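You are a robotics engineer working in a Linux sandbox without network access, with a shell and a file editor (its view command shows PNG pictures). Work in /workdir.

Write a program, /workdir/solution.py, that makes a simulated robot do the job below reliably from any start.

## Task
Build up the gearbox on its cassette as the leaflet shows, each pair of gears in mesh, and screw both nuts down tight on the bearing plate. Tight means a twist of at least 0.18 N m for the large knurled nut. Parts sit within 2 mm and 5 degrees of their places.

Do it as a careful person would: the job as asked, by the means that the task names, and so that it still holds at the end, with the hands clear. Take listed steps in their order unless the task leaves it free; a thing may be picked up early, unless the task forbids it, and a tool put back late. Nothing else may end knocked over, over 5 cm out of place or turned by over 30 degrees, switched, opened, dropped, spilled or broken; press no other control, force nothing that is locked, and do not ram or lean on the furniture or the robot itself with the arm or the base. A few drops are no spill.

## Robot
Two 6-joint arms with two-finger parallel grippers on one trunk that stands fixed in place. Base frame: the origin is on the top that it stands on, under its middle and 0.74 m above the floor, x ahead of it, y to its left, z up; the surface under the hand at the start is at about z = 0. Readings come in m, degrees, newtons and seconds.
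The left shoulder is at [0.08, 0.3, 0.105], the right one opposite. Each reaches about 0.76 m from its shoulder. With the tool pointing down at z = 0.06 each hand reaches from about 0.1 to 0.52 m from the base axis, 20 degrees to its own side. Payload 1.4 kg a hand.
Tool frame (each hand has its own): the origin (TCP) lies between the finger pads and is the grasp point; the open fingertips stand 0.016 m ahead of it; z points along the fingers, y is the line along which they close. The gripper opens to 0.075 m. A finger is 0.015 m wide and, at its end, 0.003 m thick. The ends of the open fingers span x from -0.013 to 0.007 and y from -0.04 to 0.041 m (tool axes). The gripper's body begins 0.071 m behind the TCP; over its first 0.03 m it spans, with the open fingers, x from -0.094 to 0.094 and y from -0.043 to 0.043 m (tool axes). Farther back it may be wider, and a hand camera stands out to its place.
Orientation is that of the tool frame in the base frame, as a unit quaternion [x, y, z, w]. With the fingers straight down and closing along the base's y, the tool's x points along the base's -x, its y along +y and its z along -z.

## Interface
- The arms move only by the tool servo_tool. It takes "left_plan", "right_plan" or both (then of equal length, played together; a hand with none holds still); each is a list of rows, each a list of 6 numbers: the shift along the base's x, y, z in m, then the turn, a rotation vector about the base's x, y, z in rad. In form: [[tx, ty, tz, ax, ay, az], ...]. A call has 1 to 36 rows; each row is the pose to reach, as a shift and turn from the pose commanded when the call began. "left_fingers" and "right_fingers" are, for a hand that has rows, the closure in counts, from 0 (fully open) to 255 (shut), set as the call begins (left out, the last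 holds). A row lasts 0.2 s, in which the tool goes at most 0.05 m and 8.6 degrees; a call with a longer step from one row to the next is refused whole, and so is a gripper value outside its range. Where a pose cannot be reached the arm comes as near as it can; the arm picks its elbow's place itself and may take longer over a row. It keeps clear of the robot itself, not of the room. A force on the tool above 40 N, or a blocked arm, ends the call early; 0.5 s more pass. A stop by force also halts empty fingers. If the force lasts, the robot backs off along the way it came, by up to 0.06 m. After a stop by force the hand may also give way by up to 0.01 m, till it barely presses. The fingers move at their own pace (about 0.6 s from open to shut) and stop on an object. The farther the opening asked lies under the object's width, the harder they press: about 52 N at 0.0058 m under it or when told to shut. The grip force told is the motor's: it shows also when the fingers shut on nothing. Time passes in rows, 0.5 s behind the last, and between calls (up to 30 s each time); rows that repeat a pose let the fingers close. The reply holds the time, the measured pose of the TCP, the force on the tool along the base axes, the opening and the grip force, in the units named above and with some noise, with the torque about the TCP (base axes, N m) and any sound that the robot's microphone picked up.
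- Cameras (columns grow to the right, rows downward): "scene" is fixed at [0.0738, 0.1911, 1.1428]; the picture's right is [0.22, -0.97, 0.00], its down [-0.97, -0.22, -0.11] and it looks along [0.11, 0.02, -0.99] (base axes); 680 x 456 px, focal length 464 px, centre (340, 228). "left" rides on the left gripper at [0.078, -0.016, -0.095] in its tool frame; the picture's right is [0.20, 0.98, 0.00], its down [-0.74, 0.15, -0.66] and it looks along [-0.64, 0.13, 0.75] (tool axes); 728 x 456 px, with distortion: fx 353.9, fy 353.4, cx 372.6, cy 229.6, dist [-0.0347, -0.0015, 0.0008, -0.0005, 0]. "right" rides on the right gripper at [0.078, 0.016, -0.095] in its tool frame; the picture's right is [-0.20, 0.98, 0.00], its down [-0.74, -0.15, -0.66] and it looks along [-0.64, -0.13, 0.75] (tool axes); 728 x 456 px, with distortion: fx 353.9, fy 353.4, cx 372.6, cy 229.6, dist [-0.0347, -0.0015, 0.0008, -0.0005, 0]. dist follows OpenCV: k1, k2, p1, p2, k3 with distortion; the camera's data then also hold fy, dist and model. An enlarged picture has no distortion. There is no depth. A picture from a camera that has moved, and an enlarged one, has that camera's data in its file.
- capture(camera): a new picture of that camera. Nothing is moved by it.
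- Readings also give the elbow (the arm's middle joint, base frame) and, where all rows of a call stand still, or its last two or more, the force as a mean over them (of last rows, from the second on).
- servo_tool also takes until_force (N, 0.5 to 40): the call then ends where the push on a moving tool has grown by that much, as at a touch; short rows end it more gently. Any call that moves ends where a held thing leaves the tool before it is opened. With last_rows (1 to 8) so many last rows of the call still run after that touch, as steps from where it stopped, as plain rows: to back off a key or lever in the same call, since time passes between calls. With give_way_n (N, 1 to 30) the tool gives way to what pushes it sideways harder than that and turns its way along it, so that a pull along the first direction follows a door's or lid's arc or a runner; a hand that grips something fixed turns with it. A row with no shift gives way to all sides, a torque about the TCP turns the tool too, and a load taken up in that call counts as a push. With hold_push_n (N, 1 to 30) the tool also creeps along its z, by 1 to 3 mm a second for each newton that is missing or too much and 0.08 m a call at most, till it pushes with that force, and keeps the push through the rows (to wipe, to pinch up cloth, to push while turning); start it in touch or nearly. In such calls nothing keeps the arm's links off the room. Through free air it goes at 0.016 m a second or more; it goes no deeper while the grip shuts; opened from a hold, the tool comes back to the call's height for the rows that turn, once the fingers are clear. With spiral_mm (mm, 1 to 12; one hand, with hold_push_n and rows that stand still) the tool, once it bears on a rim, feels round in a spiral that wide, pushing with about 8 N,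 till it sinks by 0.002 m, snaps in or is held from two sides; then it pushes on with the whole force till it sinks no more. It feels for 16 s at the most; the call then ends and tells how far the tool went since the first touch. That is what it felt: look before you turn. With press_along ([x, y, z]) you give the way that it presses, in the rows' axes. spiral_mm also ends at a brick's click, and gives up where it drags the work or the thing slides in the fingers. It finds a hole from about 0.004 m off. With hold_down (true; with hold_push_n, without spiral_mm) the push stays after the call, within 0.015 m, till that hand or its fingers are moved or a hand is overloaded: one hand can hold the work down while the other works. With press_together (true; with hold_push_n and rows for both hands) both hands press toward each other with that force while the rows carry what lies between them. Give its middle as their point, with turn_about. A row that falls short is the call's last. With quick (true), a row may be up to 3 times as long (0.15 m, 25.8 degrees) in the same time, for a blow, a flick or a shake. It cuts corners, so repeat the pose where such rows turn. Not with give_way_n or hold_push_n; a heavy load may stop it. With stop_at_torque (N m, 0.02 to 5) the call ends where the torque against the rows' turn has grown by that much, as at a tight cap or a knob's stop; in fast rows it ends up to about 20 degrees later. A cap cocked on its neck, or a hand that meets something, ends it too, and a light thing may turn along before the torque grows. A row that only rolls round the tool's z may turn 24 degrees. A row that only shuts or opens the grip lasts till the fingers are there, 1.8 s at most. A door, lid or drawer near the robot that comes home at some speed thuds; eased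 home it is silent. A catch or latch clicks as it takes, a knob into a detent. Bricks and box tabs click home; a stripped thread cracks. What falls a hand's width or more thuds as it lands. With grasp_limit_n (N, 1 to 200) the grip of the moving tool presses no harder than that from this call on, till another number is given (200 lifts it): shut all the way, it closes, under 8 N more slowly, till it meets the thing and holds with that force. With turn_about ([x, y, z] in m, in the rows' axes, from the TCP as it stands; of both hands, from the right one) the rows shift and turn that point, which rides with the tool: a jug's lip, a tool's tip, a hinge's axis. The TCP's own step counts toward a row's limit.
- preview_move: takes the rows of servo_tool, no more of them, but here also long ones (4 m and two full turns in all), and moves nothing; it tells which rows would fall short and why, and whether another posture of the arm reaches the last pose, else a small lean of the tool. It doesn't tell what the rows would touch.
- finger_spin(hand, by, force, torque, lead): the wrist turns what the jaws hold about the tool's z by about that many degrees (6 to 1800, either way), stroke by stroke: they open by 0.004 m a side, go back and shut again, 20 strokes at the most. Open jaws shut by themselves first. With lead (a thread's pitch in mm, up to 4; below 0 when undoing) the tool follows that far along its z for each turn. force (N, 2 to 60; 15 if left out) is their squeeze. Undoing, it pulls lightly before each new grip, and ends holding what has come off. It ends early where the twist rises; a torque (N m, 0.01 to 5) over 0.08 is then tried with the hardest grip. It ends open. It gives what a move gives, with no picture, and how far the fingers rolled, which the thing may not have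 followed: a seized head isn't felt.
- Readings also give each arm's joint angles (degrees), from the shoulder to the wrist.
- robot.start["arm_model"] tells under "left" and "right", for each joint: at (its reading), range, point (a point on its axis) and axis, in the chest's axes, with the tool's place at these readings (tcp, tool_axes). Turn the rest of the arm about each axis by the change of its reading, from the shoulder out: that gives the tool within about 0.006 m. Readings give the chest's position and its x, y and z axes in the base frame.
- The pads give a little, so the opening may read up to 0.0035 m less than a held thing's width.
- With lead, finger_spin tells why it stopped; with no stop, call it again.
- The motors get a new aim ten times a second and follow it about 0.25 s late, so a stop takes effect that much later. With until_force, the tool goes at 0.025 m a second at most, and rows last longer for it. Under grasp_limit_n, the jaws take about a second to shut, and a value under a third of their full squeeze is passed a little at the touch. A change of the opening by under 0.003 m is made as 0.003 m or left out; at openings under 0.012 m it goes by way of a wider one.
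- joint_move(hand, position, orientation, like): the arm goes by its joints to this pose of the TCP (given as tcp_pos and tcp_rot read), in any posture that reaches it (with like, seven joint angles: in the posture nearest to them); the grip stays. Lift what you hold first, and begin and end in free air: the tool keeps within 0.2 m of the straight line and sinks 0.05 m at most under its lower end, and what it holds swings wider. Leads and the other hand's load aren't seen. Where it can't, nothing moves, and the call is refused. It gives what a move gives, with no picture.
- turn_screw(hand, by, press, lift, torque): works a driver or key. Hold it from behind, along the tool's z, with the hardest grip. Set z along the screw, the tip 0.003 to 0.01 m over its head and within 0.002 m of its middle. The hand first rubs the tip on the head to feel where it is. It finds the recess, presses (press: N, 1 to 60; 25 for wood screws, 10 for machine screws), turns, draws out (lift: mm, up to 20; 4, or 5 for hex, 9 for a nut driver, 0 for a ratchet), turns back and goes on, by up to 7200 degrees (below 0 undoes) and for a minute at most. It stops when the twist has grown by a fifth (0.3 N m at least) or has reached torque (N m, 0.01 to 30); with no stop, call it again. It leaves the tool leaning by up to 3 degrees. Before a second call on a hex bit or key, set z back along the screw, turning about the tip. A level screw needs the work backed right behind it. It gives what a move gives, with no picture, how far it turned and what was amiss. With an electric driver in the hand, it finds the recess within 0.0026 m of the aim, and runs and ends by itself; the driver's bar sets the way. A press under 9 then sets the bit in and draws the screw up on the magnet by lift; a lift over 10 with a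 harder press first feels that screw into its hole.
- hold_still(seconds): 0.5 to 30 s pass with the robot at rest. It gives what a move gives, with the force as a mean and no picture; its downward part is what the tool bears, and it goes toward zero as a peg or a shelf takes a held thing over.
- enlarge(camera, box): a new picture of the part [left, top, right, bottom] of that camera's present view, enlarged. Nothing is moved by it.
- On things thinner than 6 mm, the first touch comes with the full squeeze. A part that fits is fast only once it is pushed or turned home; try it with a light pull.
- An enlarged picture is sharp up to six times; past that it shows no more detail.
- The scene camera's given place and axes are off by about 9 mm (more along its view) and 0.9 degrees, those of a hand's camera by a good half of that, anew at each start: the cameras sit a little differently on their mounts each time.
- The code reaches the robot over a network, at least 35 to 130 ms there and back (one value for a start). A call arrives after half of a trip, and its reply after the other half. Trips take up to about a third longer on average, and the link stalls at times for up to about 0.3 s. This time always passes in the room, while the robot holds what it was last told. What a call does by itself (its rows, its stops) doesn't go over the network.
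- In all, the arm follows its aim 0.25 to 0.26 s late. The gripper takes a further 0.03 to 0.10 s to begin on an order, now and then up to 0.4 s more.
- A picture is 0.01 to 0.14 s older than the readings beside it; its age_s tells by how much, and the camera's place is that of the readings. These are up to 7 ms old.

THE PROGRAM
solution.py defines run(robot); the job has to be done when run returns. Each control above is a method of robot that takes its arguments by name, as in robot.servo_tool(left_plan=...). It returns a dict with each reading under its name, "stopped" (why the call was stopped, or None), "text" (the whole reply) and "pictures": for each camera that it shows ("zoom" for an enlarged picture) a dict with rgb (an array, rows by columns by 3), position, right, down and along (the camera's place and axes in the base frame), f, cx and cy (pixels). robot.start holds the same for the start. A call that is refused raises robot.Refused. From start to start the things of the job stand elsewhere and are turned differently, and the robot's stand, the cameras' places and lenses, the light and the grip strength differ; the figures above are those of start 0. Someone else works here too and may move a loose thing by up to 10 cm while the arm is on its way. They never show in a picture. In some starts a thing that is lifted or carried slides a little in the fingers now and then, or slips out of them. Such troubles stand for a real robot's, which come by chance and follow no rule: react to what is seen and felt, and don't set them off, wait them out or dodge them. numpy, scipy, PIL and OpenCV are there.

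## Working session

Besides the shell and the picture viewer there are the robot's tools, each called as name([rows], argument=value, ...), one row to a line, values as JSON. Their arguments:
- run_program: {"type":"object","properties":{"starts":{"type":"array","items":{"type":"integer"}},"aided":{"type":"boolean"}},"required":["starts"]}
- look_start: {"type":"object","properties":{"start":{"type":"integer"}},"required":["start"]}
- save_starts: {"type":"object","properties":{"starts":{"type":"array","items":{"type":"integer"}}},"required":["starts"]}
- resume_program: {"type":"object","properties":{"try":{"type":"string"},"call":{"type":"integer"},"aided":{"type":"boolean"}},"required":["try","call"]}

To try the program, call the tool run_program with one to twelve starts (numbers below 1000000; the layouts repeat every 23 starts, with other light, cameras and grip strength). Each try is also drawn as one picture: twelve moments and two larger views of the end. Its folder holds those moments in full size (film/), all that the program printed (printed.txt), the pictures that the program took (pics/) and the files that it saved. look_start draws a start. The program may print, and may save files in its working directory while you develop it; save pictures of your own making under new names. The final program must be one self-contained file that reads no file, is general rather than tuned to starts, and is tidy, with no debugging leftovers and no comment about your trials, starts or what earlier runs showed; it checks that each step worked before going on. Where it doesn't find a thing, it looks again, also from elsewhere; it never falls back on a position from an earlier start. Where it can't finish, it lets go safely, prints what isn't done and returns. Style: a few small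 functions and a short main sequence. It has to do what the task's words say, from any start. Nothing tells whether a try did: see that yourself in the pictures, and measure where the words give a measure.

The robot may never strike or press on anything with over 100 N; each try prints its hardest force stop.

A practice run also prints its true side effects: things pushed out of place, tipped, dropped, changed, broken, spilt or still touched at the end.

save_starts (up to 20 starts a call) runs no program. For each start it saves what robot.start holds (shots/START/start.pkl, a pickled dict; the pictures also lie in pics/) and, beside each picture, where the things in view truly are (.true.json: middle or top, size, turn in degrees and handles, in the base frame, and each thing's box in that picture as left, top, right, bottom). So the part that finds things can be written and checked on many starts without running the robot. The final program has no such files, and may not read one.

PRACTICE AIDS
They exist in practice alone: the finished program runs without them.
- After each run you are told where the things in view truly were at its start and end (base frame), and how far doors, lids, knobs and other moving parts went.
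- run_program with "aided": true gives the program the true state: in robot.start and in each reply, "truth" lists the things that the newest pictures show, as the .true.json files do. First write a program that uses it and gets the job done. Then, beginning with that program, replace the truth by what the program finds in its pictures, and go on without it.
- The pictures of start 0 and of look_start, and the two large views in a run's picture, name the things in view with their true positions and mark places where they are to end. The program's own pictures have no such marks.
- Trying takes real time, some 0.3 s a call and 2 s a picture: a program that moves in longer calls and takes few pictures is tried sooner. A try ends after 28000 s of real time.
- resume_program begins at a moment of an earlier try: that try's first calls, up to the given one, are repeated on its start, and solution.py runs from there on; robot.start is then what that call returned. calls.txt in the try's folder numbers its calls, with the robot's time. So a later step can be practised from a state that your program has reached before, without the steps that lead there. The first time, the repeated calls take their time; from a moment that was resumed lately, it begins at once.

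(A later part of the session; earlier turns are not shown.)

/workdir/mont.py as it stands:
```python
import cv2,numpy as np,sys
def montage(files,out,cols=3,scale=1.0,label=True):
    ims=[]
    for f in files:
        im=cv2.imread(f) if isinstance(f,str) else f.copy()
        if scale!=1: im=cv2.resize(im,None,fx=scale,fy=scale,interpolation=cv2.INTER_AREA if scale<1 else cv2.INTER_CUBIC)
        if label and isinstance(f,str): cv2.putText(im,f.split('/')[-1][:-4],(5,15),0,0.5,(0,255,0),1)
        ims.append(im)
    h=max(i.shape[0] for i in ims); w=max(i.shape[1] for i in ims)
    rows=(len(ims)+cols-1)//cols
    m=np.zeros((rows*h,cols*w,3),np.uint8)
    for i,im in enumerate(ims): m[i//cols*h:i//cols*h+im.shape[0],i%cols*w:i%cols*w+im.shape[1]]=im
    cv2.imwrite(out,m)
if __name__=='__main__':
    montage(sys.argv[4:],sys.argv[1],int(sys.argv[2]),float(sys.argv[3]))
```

View /workdir/view/n1.png

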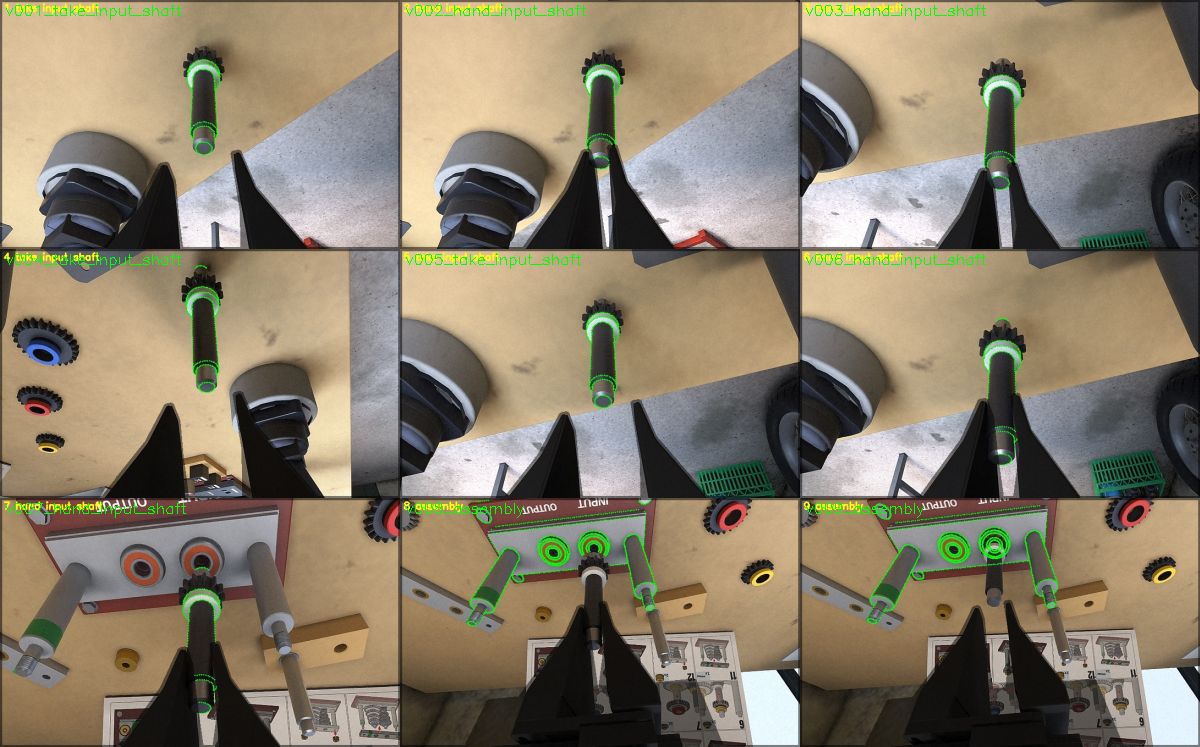

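run_program(starts=[276,277,278,279,280,281,282,283,284,285,286,287])

```text
start 276: the program ran to its end; ended at 1265 s after 729 calls; force stops 0; side effects: none; picture: runs/051_start276/film.png
truly, at the start (base frame, m): ball bearing middle [0.159, 0.415, 0.005], turned -167.0 degrees; ball bearing middle [0.274, 0.02, 0.005], turned 62.0 degrees; input shaft middle [0.365, 0.303, 0.054], turned -17.0 degrees; output shaft middle [0.446, 0.334, 0.059], turned -115.0 degrees; white banded output gear middle [0.44, 0.036, 0.01], turned -121.0 degrees; yellow banded input gear middle [0.461, 0.164, 0.01], turned -123.0 degrees; red banded output gear middle [0.383, -0.112, 0.01], turned 109.0 degrees; red banded input gear middle [0.443, 0.515, 0.01], turned -26.0 degrees; blue banded output gear middle [0.175, 0.208, 0.01], turned -126.0 degrees; blue banded input gear middle [0.263, 0.317, 0.01], turned 33.0 degrees; bearing plate middle [0.552, -0.146, 0.006], turned -97.0 degrees; large knurled nut middle [0.371, 0.439, 0.008], turned -44.0 degrees; large knurled nut middle [0.329, -0.041, 0.008], turned 131.0 degrees; shaft block middle [0.457, 0.359, 0.012], turned -115.0 degrees; gearbox leaflet middle [0.623, 0.217, 0.133], turned -93.0 degrees; blue relay middle [0.294, 0.608, 0.022], turned -90.0 degrees
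truly, at the end (base frame, m): ball bearing middle [0.312, 0.181, 0.023], turned 75.0 degrees; input shaft middle [0.312, 0.181, 0.063], turned -46.0 degrees; output shaft middle [0.312, 0.135, 0.063], turned -151.0 degrees; white banded output gear middle [0.312, 0.135, 0.04], turned -140.0 degrees; yellow banded output gear middle [0.312, 0.135, 0.059], turned 104.0 degrees; yellow banded input gear middle [0.312, 0.181, 0.059], turned -166.0 degrees; red banded output gear middle [0.312, 0.135, 0.078], turned 161.0 degrees; red banded input gear middle [0.312, 0.181, 0.078], turned -96.0 degrees; blue banded output gear middle [0.312, 0.135, 0.097], turned -162.0 degrees; blue banded input gear middle [0.312, 0.181, 0.097], turned -1.0 degrees; bearing plate middle [0.312, 0.154, 0.113], turned -90.0 degrees; large knurled nut middle [0.312, 0.224, 0.126], turned -150.0 degrees; large knurled nut middle [0.312, 0.084, 0.126], turned 74.0 degrees
red output gear: the part is not where it was; trying again
nut: the wrist feels a twist of 0.47 N m
nut: the wrist feels a twist of 0.38 N m
All parts are in their places, and both nuts are tight.

start 277: the program ran to its end; ended at 1074 s after 748 calls; force stops 0; side effects: none; picture: runs/051_start277/film.png
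truly, at the start (base frame, m): ball bearing middle [0.206, 0.491, 0.005], turned 54.0 degrees; ball bearing middle [0.448, 0.165, 0.005], turned 146.0 degrees; input shaft middle [0.187, 0.169, 0.054], turned 173.0 degrees; output shaft middle [0.47, 0.235, 0.059], turned -64.0 degrees; white banded output gear middle [0.388, -0.021, 0.01], turned 2.0 degrees; yellow banded output gear middle [0.167, -0.05, 0.01], turned -19.0 degrees; yellow banded input gear middle [0.464, 0.419, 0.01], turned 86.0 degrees; red banded output gear middle [0.274, -0.05, 0.01], turned 77.0 degrees; blue banded output gear middle [0.473, 0.093, 0.01], turned 132.0 degrees; blue banded input gear middle [0.314, 0.371, 0.01], turned -155.0 degrees; bearing plate middle [0.473, -0.041, 0.006], turned -93.0 degrees; large knurled nut middle [0.246, 0.183, 0.008], turned 148.0 degrees; large knurled nut middle [0.376, 0.244, 0.008], turned -26.0 degrees; shaft block middle [0.458, 0.259, 0.012], turned -64.0 degrees; gearbox leaflet middle [0.629, 0.215, 0.133], turned -92.0 degrees; blue relay middle [0.294, 0.608, 0.022], turned -90.0 degrees
truly, at the end (base frame, m): ball bearing middle [0.312, 0.181, 0.023], turned 118.0 degrees; output shaft middle [0.312, 0.135, 0.063], turned -91.0 degrees; white banded output gear middle [0.312, 0.135, 0.04], turned -34.0 degrees; yellow banded output gear middle [0.312, 0.135, 0.059], turned 15.0 degrees; yellow banded input gear middle [0.312, 0.181, 0.059], turned -16.0 degrees; red banded output gear middle [0.312, 0.135, 0.078], turned 99.0 degrees; blue banded output gear middle [0.312, 0.135, 0.097], turned 117.0 degrees; blue banded input gear middle [0.312, 0.181, 0.097], turned 161.0 degrees; bearing plate middle [0.312, 0.154,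 0.113], turned -90.0 degrees; large knurled nut middle [0.312, 0.084, 0.126], turned 155.0 degrees; large knurled nut middle [0.312, 0.224, 0.126], turned -92.0 degrees
nut: the wrist feels a twist of 0.41 N m
nut: the wrist feels a twist of 0.47 N m
All parts are in their places, and both nuts are tight.

start 278: the program ran to its end; ended at 1080 s after 622 calls; force stops 0; side effects: none; picture: runs/051_start278/film.png
truly, at the start (base frame, m): ball bearing middle [0.385, 0.36, 0.005], turned -29.0 degrees; ball bearing middle [0.162, 0.304, 0.005], turned 119.0 degrees; input shaft middle [0.16, 0.173, 0.054], turned 27.0 degrees; output shaft middle [0.466, 0.355, 0.059], turned -104.0 degrees; white banded output gear middle [0.408, 0.05, 0.01], turned 97.0 degrees; yellow banded input gear middle [0.374, 0.504, 0.01], turned -33.0 degrees; red banded output gear middle [0.289, -0.037, 0.01], turned 92.0 degrees; red banded input gear middle [0.263, 0.463, 0.01], turned 5.0 degrees; blue banded input gear middle [0.412, 0.165, 0.01], turned -131.0 degrees; bearing plate middle [0.482, -0.135, 0.006], turned -83.0 degrees; large knurled nut middle [0.232, 0.237, 0.008], turned 131.0 degrees; large knurled nut middle [0.312, 0.349, 0.008], turned -25.0 degrees; shaft block middle [0.473, 0.381, 0.012], turned -104.0 degrees; gearbox leaflet middle [0.635, 0.056, 0.133], turned -89.0 degrees; blue relay middle [0.294, 0.608, 0.022], turned -90.0 degrees; ignition module middle [0.377, 0.648, 0.031], turned -90.0 degrees
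truly, at the end (base frame, m): ball bearing middle [0.312, 0.135, 0.023], turned -66.0 degrees; ball bearing middle [0.312, 0.181, 0.023], turned -60.0 degrees; input shaft middle [0.312, 0.181, 0.063], turned 42.0 degrees; output shaft middle [0.312, 0.135, 0.063], turned -140.0 degrees; white banded output gear middle [0.312, 0.135, 0.04], turned 20.0 degrees; yellow banded output gear middle [0.312, 0.135, 0.059], turned -166.0 degrees; yellow banded input gear middle [0.312, 0.181, 0.059], turned -151.0 degrees; red banded output gear middle [0.312, 0.135, 0.078], turned 111.0 degrees; red banded input gear middle [0.312, 0.181, 0.078], turned -89.0 degrees; blue banded output gear middle [0.312, 0.135, 0.097], turned 113.0 degrees; blue banded input gear middle [0.312, 0.181, 0.097], turned -89.0 degrees; bearing plate middle [0.312, 0.154, 0.113], turned -90.0 degrees; large knurled nut middle [0.312, 0.224, 0.126], turned 154.0 degrees; large knurled nut middle [0.312, 0.084, 0.126], turned -145.0 degrees
nut: the wrist feels a twist of 0.39 N m
nut: the wrist feels a twist of 0.54 N m
All parts are in their places, and both nuts are tight.

start 279: the program ran to its end; ended at 1252 s after 763 calls; force stops 0; side effects: none; picture: runs/051_start279/film.png
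truly, at the start (base frame, m): ball bearing middle [0.185, 0.378, 0.005], turned 142.0 degrees; ball bearing middle [0.472, 0.438, 0.005], turned -14.0 degrees; output shaft middle [0.366, 0.311, 0.059], turned -115.0 degrees; white banded output gear middle [0.343, -0.032, 0.01], turned -120.0 degrees; yellow banded output gear middle [0.169, -0.057, 0.01], turned -53.0 degrees; yellow banded input gear middle [0.416, 0.093, 0.01], turned -124.0 degrees; red banded output gear middle [0.393, -0.211, 0.01], turned -113.0 degrees; red banded input gear middle [0.284, 0.312, 0.01], turned -75.0 degrees; blue banded output gear middle [0.15, 0.152, 0.01], turned -149.0 degrees; blue banded input gear middle [0.334, 0.499, 0.01], turned -97.0 degrees; bearing plate middle [0.54, -0.148, 0.006], turned -172.0 degrees; large knurled nut middle [0.397, 0.484, 0.008], turned -161.0 degrees; shaft block middle [0.378, 0.336, 0.012], turned -115.0 degrees; gearbox leaflet middle [0.614, 0.232, 0.133], turned -90.0 degrees; blue relay middle [0.294, 0.608, 0.022], turned -90.0 degrees; ignition module middle [0.377, 0.648, 0.031], turned -90.0 degrees
truly, at the end (base frame, m): ball bearing middle [0.312, 0.181, 0.023], turned -148.0 degrees; input shaft middle [0.312, 0.181, 0.063], turned -70.0 degrees; output shaft middle [0.312, 0.135, 0.063], turned -151.0 degrees; white banded output gear middle [0.312, 0.135, 0.04], turned -143.0 degrees; yellow banded output gear middle [0.312, 0.135, 0.059], turned -13.0 degrees; yellow banded input gear middle [0.312, 0.181, 0.059], turned -139.0 degrees; red banded output gear middle [0.312, 0.135, 0.078], turned -63.0 degrees; red banded input gear middle [0.312, 0.181, 0.078], turned -159.0 degrees; blue banded output gear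 middle [0.312, 0.135, 0.097], turned -143.0 degrees; blue banded input gear middle [0.312, 0.181, 0.097], turned -156.0 degrees; bearing plate middle [0.312, 0.154, 0.113], turned -90.0 degrees; large knurled nut middle [0.312, 0.084, 0.126], turned 57.0 degrees; large knurled nut middle [0.312, 0.224, 0.126], turned 98.0 degrees
red input gear: the left arm was stopped on its way (stopped in row 3 (left hand): the held thing left the tool; the commanded pose is now the measured one); trying again
nut: the wrist feels a twist of 0.40 N m
nut: the wrist feels a twist of 0.31 N m
All parts are in their places, and both nuts are tight.

start 280: the program ran to its end; ended at 1197 s after 882 calls; force stops 0; side effects: none; picture: runs/051_start280/film.png
truly, at the start (base frame, m): ball bearing middle [0.358, 0.217, 0.005], turned -7.0 degrees; ball bearing middle [0.414, 0.233, 0.005], turned -93.0 degrees; input shaft middle [0.233, 0.351, 0.012], turned -91.0 degrees; output shaft middle [0.337, 0.28, 0.059], turned -90.0 degrees; white banded output gear middle [0.414, -0.022, 0.01], turned -77.0 degrees; yellow banded output gear middle [0.125, -0.181, 0.01], turned 135.0 degrees; yellow banded input gear middle [0.109, 0.176, 0.01], turned 94.0 degrees; red banded output gear middle [0.34, -0.222, 0.01], turned 9.0 degrees; red banded input gear middle [0.223, 0.457, 0.01], turned 66.0 degrees; blue banded output gear middle [0.395, -0.129, 0.01], turned 140.0 degrees; blue banded input gear middle [0.12, 0.021, 0.01], turned -51.0 degrees; bearing plate middle [0.227, -0.23, 0.006], turned -95.0 degrees; large knurled nut middle [0.445, 0.141, 0.008], turned 56.0 degrees; large knurled nut middle [0.416, 0.31, 0.008], turned -167.0 degrees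; shaft block middle [0.337, 0.307, 0.012], turned -90.0 degrees; gearbox leaflet middle [0.581, 0.108, 0.133], turned -90.0 degrees
truly, at the end (base frame, m): ball bearing middle [0.262, 0.131, 0.023], turned -20.0 degrees; ball bearing middle [0.262, 0.085, 0.023], turned -59.0 degrees; input shaft middle [0.262, 0.131, 0.063], turned 103.0 degrees; output shaft middle [0.262, 0.085, 0.063], turned -124.0 degrees; white banded output gear middle [0.262, 0.084, 0.04], turned -111.0 degrees; yellow banded output gear middle [0.262, 0.085, 0.059], turned -171.0 degrees; red banded output gear middle [0.262, 0.085, 0.078], turned 61.0 degrees; red banded input gear middle [0.262, 0.131, 0.078], turned 4.0 degrees; blue banded output gear middle [0.262, 0.085, 0.097], turned 147.0 degrees; blue banded input gear middle [0.262, 0.131, 0.097], turned -17.0 degrees; bearing plate middle [0.262, 0.103, 0.113], turned -90.0 degrees; large knurled nut middle [0.262, 0.174, 0.126], turned -19.0 degrees; large knurled nut middle [0.262, 0.034, 0.126], turned 61.0 degrees
nut: the wrist feels a twist of 0.38 N m
nut: the wrist feels a twist of 0.43 N m
All parts are in their places, and both nuts are tight.

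start 281: the program ran to its end; ended at 1245 s after 852 calls; force stops 0; side effects: none; picture: runs/051_start281/film.png
truly, at the start (base frame, m): ball bearing middle [0.202, -0.034, 0.005], turned 170.0 degrees; ball bearing middle [0.422, 0.361, 0.005], turned -72.0 degrees; output shaft middle [0.413, 0.149, 0.059], turned -72.0 degrees; white banded output gear middle [0.131, 0.087, 0.01], turned -113.0 degrees; yellow banded output gear middle [0.302, -0.087, 0.01], turned -105.0 degrees; yellow banded input gear middle [0.438, 0.46, 0.01], turned 110.0 degrees; red banded output gear middle [0.399, -0.199, 0.01], turned 15.0 degrees; red banded input gear middle [0.363, 0.277, 0.01], turned -77.0 degrees; blue banded output gear middle [0.198, -0.207, 0.01], turned -169.0 degrees; blue banded input gear middle [0.259, 0.317, 0.01], turned -72.0 degrees; bearing plate middle [0.453, -0.058, 0.006], turned 95.0 degrees; large knurled nut middle [0.144, 0.247, 0.008], turned -109.0 degrees; large knurled nut middle [0.428, 0.074, 0.008], turned -43.0 degrees; shaft block middle [0.405, 0.175, 0.012], turned -72.0 degrees; gearbox leaflet middle [0.602, 0.199, 0.133], turned -89.0 degrees; blue relay middle [0.294, 0.558, 0.022], turned -90.0 degrees
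truly, at the end (base frame, m): ball bearing middle [0.312, 0.131, 0.023], turned -168.0 degrees; ball bearing middle [0.312, 0.085, 0.023], turned -48.0 degrees; input shaft middle [0.312, 0.131, 0.063], turned -31.0 degrees; output shaft middle [0.312, 0.085, 0.063], turned -85.0 degrees; white banded output gear middle [0.312, 0.085, 0.04], turned -114.0 degrees; yellow banded output gear middle [0.312, 0.085, 0.059], turned -47.0 degrees; yellow banded input gear middle [0.312, 0.131, 0.059], turned 5.0 degrees; red banded output gear middle [0.312, 0.085, 0.078], turned 64.0 degrees; red banded input gear middle [0.312, 0.131, 0.078], turned -119.0 degrees; blue banded output gear middle [0.312, 0.085, 0.097], turned -137.0 degrees; blue banded input gear middle [0.312, 0.131, 0.097], turned -115.0 degrees; bearing plate middle [0.312, 0.104, 0.113], turned -90.0 degrees; large knurled nut middle [0.312, 0.174, 0.126], turned 100.0 degrees; large knurled nut middle [0.312, 0.034, 0.126], turned -78.0 degrees
nut: the wrist feels a twist of 0.39 N m
nut: the wrist feels a twist of 0.34 N m
All parts are in their places, and both nuts are tight.

start 282: the program ran to its end; ended at 1105 s after 643 calls; force stops 0; side effects: none; picture: runs/051_start282/film.png
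truly, at the start (base frame, m): ball bearing middle [0.161, 0.115, 0.005], turned 173.0 degrees; ball bearing middle [0.225, 0.117, 0.005], turned 55.0 degrees; input shaft middle [0.416, 0.185, 0.054], turned 23.0 degrees; output shaft middle [0.445, 0.35, 0.059], turned -115.0 degrees; white banded output gear middle [0.399, -0.04, 0.01], turned 26.0 degrees; yellow banded output gear middle [0.215, -0.076, 0.01], turned -88.0 degrees; yellow banded input gear middle [0.209, 0.392, 0.01], turned -112.0 degrees; red banded output gear middle [0.137, -0.02, 0.01], turned -9.0 degrees; red banded input gear middle [0.131, 0.187, 0.01], turned 60.0 degrees; blue banded output gear middle [0.347, -0.145, 0.01], turned 127.0 degrees; blue banded input gear middle [0.283, 0.312, 0.01], turned -115.0 degrees; bearing plate middle [0.479, 0.208, 0.006], turned 89.0 degrees; large knurled nut middle [0.364, 0.316, 0.008], turned 74.0 degrees; large knurled nut middle [0.382, 0.459, 0.008], turned -177.0 degrees; shaft block middle [0.456, 0.375, 0.012], turned -115.0 degrees; gearbox leaflet middle [0.628, 0.124, 0.133], turned -89.0 degrees
truly, at the end (base frame, m): input shaft middle [0.312, 0.181, 0.063], turned 16.0 degrees; output shaft middle [0.312, 0.135, 0.063], turned -143.0 degrees; white banded output gear middle [0.312, 0.135, 0.04], turned -2.0 degrees; yellow banded output gear middle [0.312, 0.135, 0.059], turned -25.0 degrees; red banded output gear middle [0.312, 0.135, 0.078], turned 51.0 degrees; blue banded output gear middle [0.312, 0.135, 0.097], turned 145.0 degrees; blue banded input gear middle [0.312, 0.181, 0.097], turned -148.0 degrees; bearing plate middle [0.312, 0.154, 0.113], turned -90.0 degrees; large knurled nut middle [0.312, 0.084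, 0.126], turned -32.0 degrees; large knurled nut middle [0.312, 0.224, 0.126], turned 71.0 degrees
nut: the wrist feels a twist of 0.33 N m
nut: the wrist feels a twist of 0.42 N m
All parts are in their places, and both nuts are tight.

start 283: the program ran to its end; ended at 1111 s after 913 calls; force stops 0; side effects: none; picture: runs/051_start283/film.png
truly, at the start (base frame, m): ball bearing middle [0.213, 0.077, 0.005], turned -178.0 degrees; ball bearing middle [0.187, 0.273, 0.005], turned -10.0 degrees; input shaft middle [0.269, 0.276, 0.054], turned -60.0 degrees; output shaft middle [0.419, 0.247, 0.059], turned -123.0 degrees; white banded output gear middle [0.193, 0.166, 0.01], turned 27.0 degrees; yellow banded output gear middle [0.335, -0.134, 0.01], turned -174.0 degrees; yellow banded input gear middle [0.406, 0.164, 0.01], turned 168.0 degrees; red banded output gear middle [0.421, -0.025, 0.01], turned -127.0 degrees; red banded input gear middle [0.456, 0.461, 0.01], turned 146.0 degrees; blue banded output gear middle [0.321, -0.266, 0.01], turned 167.0 degrees; blue banded input gear middle [0.254, 0.491, 0.01], turned 2.0 degrees; bearing plate middle [0.214, -0.015, 0.006], turned 171.0 degrees; large knurled nut middle [0.436, 0.091, 0.008], turned -129.0 degrees; large knurled nut middle [0.469, -0.136, 0.008], turned 156.0 degrees; shaft block middle [0.434, 0.27, 0.012], turned -123.0 degrees; gearbox leaflet middle [0.631, 0.108, 0.133], turned -90.0 degrees
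truly, at the end (base frame, m): ball bearing middle [0.312, 0.131, 0.023], turned -157.0 degrees; input shaft middle [0.312, 0.131, 0.063], turned -104.0 degrees; output shaft middle [0.312, 0.085, 0.063], turned -155.0 degrees; white banded output gear middle [0.312, 0.085, 0.04], turned -31.0 degrees; yellow banded output gear middle [0.312, 0.084, 0.059], turned -179.0 degrees; yellow banded input gear middle [0.312, 0.131, 0.059], turned 125.0 degrees; red banded output gear middle [0.312, 0.084, 0.078], turned -114.0 degrees; red banded input gear middle [0.312, 0.131, 0.078], turned 75.0 degrees; blue banded output gear middle [0.312, 0.084, 0.097], turned -153.0 degrees; blue banded input gear middle [0.312, 0.131, 0.097], turned -56.0 degrees; bearing plate middle [0.312, 0.103, 0.113], turned -90.0 degrees; large knurled nut middle [0.312, 0.174, 0.126], turned -143.0 degrees; large knurled nut middle [0.312, 0.034, 0.126], turned 81.0 degrees
nut: the wrist feels a twist of 0.49 N m
nut: the wrist feels a twist of 0.45 N m
All parts are in their places, and both nuts are tight.

start 284: the program ran to its end; ended at 1030 s after 614 calls; force stops 0; side effects: none; picture: runs/051_start284/film.png
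truly, at the start (base frame, m): ball bearing middle [0.195, 0.2, 0.005], turned 139.0 degrees; ball bearing middle [0.384, 0.527, 0.005], turned 33.0 degrees; input shaft middle [0.332, 0.409, 0.054], turned 55.0 degrees; output shaft middle [0.466, 0.304, 0.059], turned -102.0 degrees; white banded output gear middle [0.245, -0.082, 0.01], turned 10.0 degrees; yellow banded output gear middle [0.431, 0.104, 0.01], turned 175.0 degrees; yellow banded input gear middle [0.356, 0.321, 0.01], turned 16.0 degrees; red banded output gear middle [0.34, -0.168, 0.01], turned -128.0 degrees; red banded input gear middle [0.3, 0.468, 0.01], turned 180.0 degrees; blue banded output gear middle [0.261, 0.326, 0.01], turned 45.0 degrees; blue banded input gear middle [0.502, 0.438, 0.01], turned -5.0 degrees; bearing plate middle [0.385, -0.031, 0.006], turned -156.0 degrees; large knurled nut middle [0.495, 0.223, 0.008], turned 107.0 degrees; large knurled nut middle [0.448, 0.18, 0.008], turned -165.0 degrees; black relay middle [0.234, 0.608, 0.022], turned -90.0 degrees; black relay middle [0.234, 0.668, 0.022], turned -90.0 degrees
truly, at the end (base frame, m): ball bearing middle [0.312, 0.181, 0.023], turned 119.0 degrees; input shaft middle [0.312, 0.181, 0.063], turned 16.0 degrees; output shaft middle [0.312, 0.135, 0.063], turned -137.0 degrees; white banded output gear middle [0.312, 0.135, 0.04], turned -2.0 degrees; yellow banded output gear middle [0.312, 0.135, 0.059], turned -133.0 degrees; yellow banded input gear middle [0.312, 0.181, 0.059], turned -60.0 degrees; red banded output gear middle [0.312, 0.135, 0.078], turned -89.0 degrees; red banded input gear middle [0.312, 0.181, 0.078], turned 114.0 degrees; blue banded output gear middle [0.312, 0.135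, 0.097], turned 4.0 degrees; blue banded input gear middle [0.312, 0.181, 0.097], turned -49.0 degrees; bearing plate middle [0.312, 0.154, 0.113], turned -90.0 degrees; large knurled nut middle [0.312, 0.084, 0.126], turned 23.0 degrees; large knurled nut middle [0.312, 0.224, 0.126], turned 154.0 degrees
nut: the wrist feels a twist of 0.37 N m
nut: the wrist feels a twist of 0.39 N m
All parts are in their places, and both nuts are tight.

start 285: the program ran to its end; ended at 1162 s after 659 calls; force stops 0; side effects: none; picture: runs/051_start285/film.png
truly, at the start (base frame, m): ball bearing middle [0.423, 0.238, 0.005], turned -162.0 degrees; ball bearing middle [0.159, 0.091, 0.005], turned 40.0 degrees; input shaft middle [0.496, 0.363, 0.054], turned 89.0 degrees; output shaft middle [0.485, 0.242, 0.059], turned -92.0 degrees; white banded output gear middle [0.344, -0.008, 0.01], turned 141.0 degrees; yellow banded output gear middle [0.162, -0.04, 0.01], turned -128.0 degrees; red banded output gear middle [0.344, -0.11, 0.01], turned -3.0 degrees; red banded input gear middle [0.303, 0.381, 0.01], turned -177.0 degrees; blue banded output gear middle [0.483, -0.175, 0.01], turned 145.0 degrees; blue banded input gear middle [0.382, 0.465, 0.01], turned -93.0 degrees; bearing plate middle [0.469, -0.006, 0.006], turned -90.0 degrees; large knurled nut middle [0.138, 0.166, 0.008], turned -65.0 degrees; large knurled nut middle [0.231, 0.188, 0.008], turned -123.0 degrees; shaft block middle [0.486, 0.269, 0.012], turned -92.0 degrees; gearbox leaflet middle [0.629, 0.148, 0.133], turned -88.0 degrees; ignition module middle [0.377, 0.648, 0.031], turned -90.0 degrees
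truly, at the end (base frame, m): ball bearing middle [0.312, 0.181, 0.023], turned -103.0 degrees; input shaft middle [0.312, 0.181, 0.063], turned 57.0 degrees; output shaft middle [0.312, 0.135, 0.063], turned -112.0 degrees; white banded output gear middle [0.312, 0.135, 0.04], turned 113.0 degrees; yellow banded output gear middle [0.312, 0.135, 0.059], turned -55.0 degrees; red banded output gear middle [0.312, 0.135, 0.078], turned 21.0 degrees; red banded input gear middle [0.312, 0.181, 0.078], turned 122.0 degrees; blue banded output gear middle [0.312, 0.135, 0.097], turned 162.0 degrees; blue banded input gear middle [0.312, 0.181, 0.097], turned -149.0 degrees; bearing plate middle [0.312, 0.154, 0.113], turned -90.0 degrees; large knurled nut middle [0.312, 0.224, 0.126], turned -143.0 degrees; large knurled nut middle [0.312, 0.084, 0.126], turned -135.0 degrees
nut: the wrist feels a twist of 0.52 N m
nut: the wrist feels a twist of 0.56 N m
All parts are in their places, and both nuts are tight.

start 286: the program ran to its end; ended at 1226 s after 732 calls; force stops 0; side effects: none; picture: runs/051_start286/film.png
truly, at the start (base frame, m): ball bearing middle [0.237, 0.318, 0.005], turned -14.0 degrees; ball bearing middle [0.428, 0.493, 0.005], turned 95.0 degrees; input shaft middle [0.416, 0.259, 0.054], turned 50.0 degrees; output shaft middle [0.437, 0.325, 0.059], turned -93.0 degrees; white banded output gear middle [0.17, 0.201, 0.01], turned 124.0 degrees; yellow banded output gear middle [0.316, -0.046, 0.01], turned -6.0 degrees; yellow banded input gear middle [0.394, 0.135, 0.01], turned 174.0 degrees; red banded output gear middle [0.381, -0.193, 0.01], turned -8.0 degrees; red banded input gear middle [0.207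, 0.419, 0.01], turned -29.0 degrees; blue banded output gear middle [0.103, 0.088, 0.01], turned -50.0 degrees; blue banded input gear middle [0.312, 0.453, 0.01], turned 25.0 degrees; bearing plate middle [0.47, 0.0, 0.006], turned -76.0 degrees; large knurled nut middle [0.362, 0.334, 0.008], turned -41.0 degrees; large knurled nut middle [0.474, 0.128, 0.008], turned -15.0 degrees; black relay middle [0.234, 0.668, 0.022], turned -90.0 degrees; black relay middle [0.234, 0.608, 0.022], turned -90.0 degrees
truly, at the end (base frame, m): ball bearing middle [0.312, 0.181, 0.023], turned -53.0 degrees; input shaft middle [0.312, 0.181, 0.063], turned 42.0 degrees; output shaft middle [0.312, 0.135, 0.063], turned -96.0 degrees; white banded output gear middle [0.312, 0.135, 0.04], turned 54.0 degrees; yellow banded output gear middle [0.312, 0.135, 0.059], turned 20.0 degrees; yellow banded input gear middle [0.312, 0.181, 0.059], turned 166.0 degrees; red banded output gear middle [0.312, 0.135, 0.078], turned 19.0 degrees; red banded input gear middle [0.312, 0.181, 0.078], turned -134.0 degrees; blue banded output gear middle [0.312, 0.135, 0.097], turned -6.0 degrees; blue banded input gear middle [0.312, 0.181, 0.097], turned -25.0 degrees; bearing plate middle [0.312, 0.154, 0.113], turned -90.0 degrees; large knurled nut middle [0.312, 0.084, 0.126], turned -148.0 degrees; large knurled nut middle [0.312, 0.224, 0.126], turned -87.0 degrees
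output shaft: the part is not where it was; trying again
yellow output gear: the left arm was stopped on its way (stopped in row 4 (left hand): the held thing left the tool; the commanded pose is now the measured one); trying again
red output gear: the part is not where it was; trying again
red input gear: the left arm was stopped on its way (stopped in row 7 (left hand): the held thing left the tool; the commanded pose is now the measured one); trying again
plate: the left arm was stopped on its way (stopped in row 15 (left hand): the held thing left the tool; the commanded pose is now the measured one); trying again
nut: the wrist feels a twist of 0.39 N m
nut: the wrist feels a twist of 0.45 N m
All parts are in their places, and both nuts are tight.

start 287: the program ran to its end; ended at 1173 s after 691 calls; force stops 0; side effects: none; picture: runs/051_start287/film.png
truly, at the start (base frame, m): ball bearing middle [0.17, 0.019, 0.005], turned -136.0 degrees; ball bearing middle [0.364, 0.436, 0.005], turned -158.0 degrees; input shaft middle [0.479, 0.423, 0.054], turned -99.0 degrees; output shaft middle [0.386, 0.296, 0.059], turned -102.0 degrees; white banded output gear middle [0.31, -0.002, 0.01], turned 86.0 degrees; yellow banded output gear middle [0.307, -0.191, 0.01], turned -165.0 degrees; yellow banded input gear middle [0.164, 0.253, 0.01], turned -31.0 degrees; red banded output gear middle [0.428, 0.142, 0.01], turned -84.0 degrees; red banded input gear middle [0.436, 0.552, 0.01], turned -53.0 degrees; blue banded output gear middle [0.181, 0.158, 0.01], turned 10.0 degrees; blue banded input gear middle [0.18, 0.339, 0.01], turned 117.0 degrees; bearing plate middle [0.415, -0.053, 0.006], turned -111.0 degrees; large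 knurled nut middle [0.118, 0.454, 0.008], turned -91.0 degrees; large knurled nut middle [0.411, 0.225, 0.008], turned -109.0 degrees; shaft block middle [0.391, 0.323, 0.012], turned -102.0 degrees; gearbox leaflet middle [0.601, 0.178, 0.133], turned -89.0 degrees
truly, at the end (base frame, m): ball bearing middle [0.312, 0.181, 0.023], turned -98.0 degrees; ball bearing middle [0.312, 0.135, 0.023], turned -158.0 degrees; input shaft middle [0.312, 0.181, 0.063], turned -150.0 degrees; output shaft middle [0.312, 0.135, 0.063], turned -134.0 degrees; white banded output gear middle [0.312, 0.135, 0.04], turned 64.0 degrees; yellow banded output gear middle [0.312, 0.135, 0.059], turned -101.0 degrees; yellow banded input gear middle [0.312, 0.181, 0.059], turned -155.0 degrees; red banded output gear middle [0.312, 0.135, 0.078], turned -67.0 degrees; red banded input gear middle [0.312, 0.181, 0.078], turned -135.0 degrees; blue banded output gear middle [0.312, 0.135, 0.097], turned 8.0 degrees; blue banded input gear middle [0.312, 0.181, 0.097], turned -99.0 degrees; bearing plate middle [0.312, 0.154, 0.113], turned -90.0 degrees; large knurled nut middle [0.312, 0.084, 0.126], turned 129.0 degrees; large knurled nut middle [0.312, 0.224, 0.126], turned -135.0 degrees
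nut: the wrist feels a twist of 0.48 N m
nut: the part is not where it was; trying again
nut: the wrist feels a twist of 0.49 N m
All parts are in their places, and both nuts are tight.
```

```bash
cd /workdir && cp -r src old/src_051 && for f in runs/051*/log.txt runs/049*/log.txt; do echo $f | cut -c6-17; grep "^tighten" $f | cut -c9-; done; grep -B12 -A3 "^tighten" runs/051_start279/log.txt | tail -42 | cut -c1-260
```

```text
051_start276
[0.21, 0.29, 0.31, 0.36, 0.41, 0.46, 0.47, 0.47, 0.49, 0.43]
[0.24, 0.34, 0.4, 0.38, 0.37, 0.38, 0.26, 0.3, 0.37, 0.25]
051_start277
[0.14, 0.24, 0.28, 0.31, 0.31, 0.37, 0.43, 0.43, 0.42, 0.35]
[0.16, 0.35, 0.36, 0.37, 0.45, 0.47, 0.48, 0.48, 0.37, 0.31]
051_start278
[0.19, 0.27, 0.35, 0.38, 0.39, 0.38, 0.31, 0.31, 0.36, 0.39]
[0.17, 0.27, 0.34, 0.39, 0.42, 0.43, 0.53, 0.56, 0.52, 0.53]
051_start279
[0.17, 0.27, 0.28, 0.31, 0.34, 0.36, 0.39, 0.42, 0.4, 0.39]
[0.21, 0.38, 0.26, 0.33, 0.24, 0.25, 0.19, 0.21, 0.17, 0.24]
051_start280
[0.15, 0.27, 0.31, 0.34, 0.38, 0.44, 0.37, 0.33, 0.34, 0.24]
[0.19, 0.37, 0.36, 0.42, 0.46, 0.45, 0.41, 0.35, 0.32, 0.25]
051_start281
[0.2, 0.3, 0.34, 0.34, 0.28, 0.33, 0.37, 0.34, 0.38, 0.46]
[0.25, 0.29, 0.33, 0.29, 0.28, 0.24, 0.27, 0.26, 0.32, 0.42]
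051_start282
[0.18, 0.24, 0.24, 0.33, 0.32, 0.35, 0.32, 0.27, 0.29, 0.26]
[0.25, 0.42, 0.39, 0.38, 0.34, 0.22, 0.23, 0.27, 0.41, 0.46]
051_start283
[0.27, 0.4, 0.46, 0.5, 0.51, 0.48, 0.44, 0.36, 0.31, 0.29]
[0.2, 0.33, 0.35, 0.42, 0.47, 0.48, 0.45, 0.39, 0.34, 0.32]
051_start284
[0.18, 0.33, 0.33, 0.24, 0.26, 0.24, 0.32, 0.37, 0.37, 0.41]
[0.17, 0.25, 0.24, 0.27, 0.24, 0.33, 0.3, 0.36, 0.45, 0.44]
051_start285
[0.17, 0.34, 0.28, 0.36, 0.38, 0.46, 0.51, 0.5, 0.56, 0.5]
[0.27, 0.41, 0.42, 0.52, 0.57, 0.59, 0.56, 0.43, 0.43, 0.42]
051_start286
[0.14, 0.28, 0.34, 0.36, 0.44, 0.42, 0.35, 0.35, 0.33, 0.3]
[0.19, 0.23, 0.29, 0.26, 0.35, 0.39, 0.43, 0.45, 0.51, 0.4]
051_start287
[0.19, 0.29, 0.35, 0.36, 0.39, 0.39, 0.42, 0.49, 0.51, 0.51]
[0.23, 0.34, 0.34, 0.38, 0.41, 0.46, 0.46, 0.53, 0.49, 0.47]
049_start154
[0.26, 0.34, 0.37, 0.34, 0.32, 0.3, 0.4, 0.44, 0.44, 0.5]
[0.13, 0.28, 0.29, 0.32, 0.34, 0.43, 0.42, 0.45, 0.47, 0.5]
049_start156
[0.22, 0.44, 0.53, 0.57, 0.52, 0.44, 0.4, 0.34, 0.4, 0.41]
[0.25, 0.45, 0.49, 0.46, 0.47, 0.44, 0.36, 0.34, 0.39, 0.39]
049_start158
[0.2, 0.33, 0.36, 0.42, 0.45, 0.5, 0.51, 0.52, 0.45, 0.39]
[0.18, 0.19, 0.32, 0.32, 0.35, 0.41, 0.41, 0.46, 0.4, 0.35]
049_start159
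[0.24, 0.33, 0.35, 0.33, 0.33, 0.33, 0.31, 0.33, 0.36, 0.42]
[0.09, 0.13, 0.12, 0.09, 0.11, 0.12, 0.1, 0.12, 0.11, 0.14]
[0.18, 0.29, 0.4, 0.41, 0.36, 0.32, 0.36, 0.33, 0.36, 0.41]
049_start177
049_start181
[0.14, 0.25, 0.32, 0.28, 0.41, 0.32, 0.4, 0.44, 0.51, 0.52]
[0.27, 0.42, 0.45, 0.42, 0.39, 0.39, 0.35, 0.26, 0.25, 0.29]
049_start200
[0.17, 0.32, 0.41, 0.41, 0.43, 0.51, 0.47, 0.41, 0.35, 0.35]
[0.02, 0.06, 0.02, 0.07, 0.04, 0.02, 0.04, 0.02, 0.03, 0.04]
[0.28, 0.47, 0.53, 0.56, 0.56, 0.52, 0.47, 0.43, 0.37, 0.33]
049_start223
[0.19, 0.34, 0.38, 0.47, 0.5, 0.43, 0.38, 0.48, 0.42, 0.32]
[0.17, 0.26, 0.33, 0.34, 0.35, 0.37, 0.4, 0.4, 0.52, 0.5]
049_start246
[0.18, 0.33, 0.37, 0.41, 0.45, 0.48, 0.54, 0.54, 0.59, 0.58]
[0.23, 0.36, 0.61, 0.65, 0.64, 0.59, 0.54, 0.48, 0.39, 0.36]
049_start269
[0.15, 0.33, 0.34, 0.4, 0.37, 0.37, 0.37, 0.33, 0.29, 0.35]
[0.18, 0.3, 0.34, 0.33, 0.37, 0.34, 0.34, 0.31, 0.33, 0.31]
  t1000.3 l [310.07 219.24 138.87] err [-0.12  0.6  -4.51  0.13 -0.09 24.  ] F [ 1.9 -0.1  2.1] w23.6 g 55.8 {'stop_at_torque': 0.25} stopped in row 21 (left hand): the torque grew by the amount asked; the commanded pose is now the measured one
  t1001.1 l [310.28 219.64 138.88] err [0.2 0.4 0.  0.  0.  0. ] F [-0.9 -0.2  0.4] w23.6 g 56.1 relax 
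  t1002.0 l [310.4  219.74 138.89] err [ 1.07  0.48  0.07 -0.01 -0.22  1.68] F [-1.2 -0.1  0.6] w23.6 g 56.6  
  t1003.0 l [310.52 219.76 138.9 ] err [ 1.11  0.51  0.07 -0.1  -0.3   2.23] F [-1.1 -1.6  0. ] w23.4 g 55.2  
  t1003.9 l [310.23 219.3  138.88] err [ 0.75  0.04  0.06 -0.02 -0.26  2.2 ] F [-2.  -0.2  0.7] w23.6 g 56.3  
  t1004.9 l [310.14 219.12 138.68] err [ 0.59 -0.13 -0.14 -0.02 -0.27  2.75] F [ 1.  -1.   1.7] w23.6 g 56.5  
  t1005.8 l [309.96 218.95 138.67] err [ 0.54  0.41 -0.14  0.05 -0.23  2.88] F [-0.1 -1.6  0.4] w23.6 g 55.9  
  t1006.8 l [310.09 218.87 138.78] err [ 0.58  0.35 -0.04 -0.13 -0.26  2.86] F [-0.5 -0.9  0.2] w23.6 g 56.0  
  t1007.7 l [310.11 218.8  138.77] err [ 0.53  0.29 -0.04  0.02 -0.31  3.  ] F [-1.2 -0.7 -0.2] w23.6 g 55.9  
  t1008.7 l [310.35 219.02 138.78] err [ 0.67  0.53 -0.04 -0.16 -0.33  3.05] F [-0.9 -0.7  1.1] w23.6 g 56.0  
  t1009.6 l [310.18 219.14 138.86] err [-0.48  1.01 -0.99  0.14 -0.1   2.85] F [-2.4 -0.8 -0.2] w23.4 g 56.2  
  t1010.6 l [310.42 219.36 138.87] err [-0.33  1.26 -0.99  0.04 -0.04  2.97] F [-0.3 -0.5  1.4] w23.6 g 55.6  
tighten [0.17, 0.27, 0.28, 0.31, 0.34, 0.36, 0.39, 0.42, 0.4, 0.39]
  t1011.4 l [310.72 219.56 138.87] err [ 0.3   0.2   0.   -0.01 -0.14  0.26] F [ 0.   1.2 -0.2] w23.6 g 56.6 relax 
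  t1012.9 l [310.62 219.86 138.87] err [ 0.2   0.5  -0.    0.08 -0.07  0.26] F [0.2 0.6 0.5] w37.4 g 0.0 {'left_fingers': 127} 
  t1017.9 l [308.74 213.88 138.58] err [-0.62 -2.84 -0.62 -0.53 -0.09 -0.94] F [-2.8  0.9 -1.2] w37.4 g 0.1  
--
  t1225.9 l [309.49  79.87 140.34] err [-0.96  0.9   0.38 -1.18  0.06 27.68] F [ 1.9 -0.8  0.2] w23.8 g 55.4 {'stop_at_torque': 0.25} stopped in row 20 (left hand): the torque grew by the amount asked; the commanded pose is now the measured one
  t1226.7 l [309.7   80.07 140.34] err [0.2 0.2 0.  0.  0.  0. ] F [ 0.4 -1.1  0.3] w23.8 g 56.4 relax 
  t1227.6 l [309.6   80.07 140.34] err [ 0.98 -0.01  0.08 -0.   -0.38  1.95] F [ 0.8 -1.3  1.2] w23.8 g 56.2  
  t1228.6 l [310.14  80.47 140.05] err [ 1.46  0.43 -0.22 -0.05 -0.35  2.67] F [-1.1  1.4  0.1] w23.8 g 56.2  
  t1229.5 l [309.57  79.59 139.94] err [ 0.16  0.2  -1.38  0.13 -0.16  2.41] F [ 1.3 -0.6  0.5] w23.8 g 55.4  
  t1230.5 l [309.61  79.6  139.84] err [-0.06  0.42  0.83 -0.12 -0.44  2.46] F [-2.3  0.6 -0.4] w23.8 g 56.1  
  t1231.4 l [309.65  79.61 139.85] err [-0.09  0.46  0.83 -0.21 -0.47  2.16] F [-1.8  0.3 -0.4] w23.8 g 56.1  
  t1232.3 l [309.61  79.31 139.75] err [-0.21  0.2   0.73 -0.25 -0.35  1.85] F [-1.2  1.2 -0.2] w23.8 g 56.4  
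  t1233.3 l [309.46  79.12 139.77] err [-0.42  0.04  0.73 -0.39 -0.27  1.59] F [-1.9  1.2  0.4] w23.8 g 56.2  
  t1234.2 l [309.4   78.92 139.98] err [-0.54 -0.12  0.94 -0.47 -0.27  1.6 ] F [-2.4  1.4 -1.1] w23.6 g 56.0  
  t1235.2 l [309.35  78.92 140.  ] err [-0.66 -0.08  0.94 -0.59 -0.17  1.6 ] F [-1.7  0.6  0.4] w23.6 g 56.8  
  t1236.2 l [309.28  78.92 139.91] err [-0.77 -0.03  0.84 -0.65 -0.13  2.11] F [-1.7  1.1 -0.3] w23.4 g 56.6  
tighten [0.21, 0.38, 0.26, 0.33, 0.24, 0.25, 0.19, 0.21, 0.17, 0.24]
  t1236.9 l [309.68  78.91 140.01] err [ 0.4   0.    0.1  -0.09 -0.03  0.26] F [ 0.7 -1.5  0.1] w23.4 g 55.4 relax 
  t1238.2 l [309.58  78.82 140.01] err [ 0.3  -0.1   0.1  -0.09 -0.03  0.26] F [ 0.1  0.1 -0.3] w37.4 g 0.0 {'left_fingers': 127} 
  t1243.2 l [305.47  76.99 139.73] err [-2.34 -1.81  1.25 -0.61  0.18 -0.59] F [-0.4 -1.   0.3] w37.4 g 0.1  
```

```bash
cd /workdir && python3 mont.py view/n1.png 3 0.58 $(for s in 277 282 285; do ls runs/051_start$s/v*assembly* | tail -1; done) $(for s in 277 282 285; do ls runs/051_start$s/v*assembly* | tail -14 | head -1; done)
```

```text
(no output)
```

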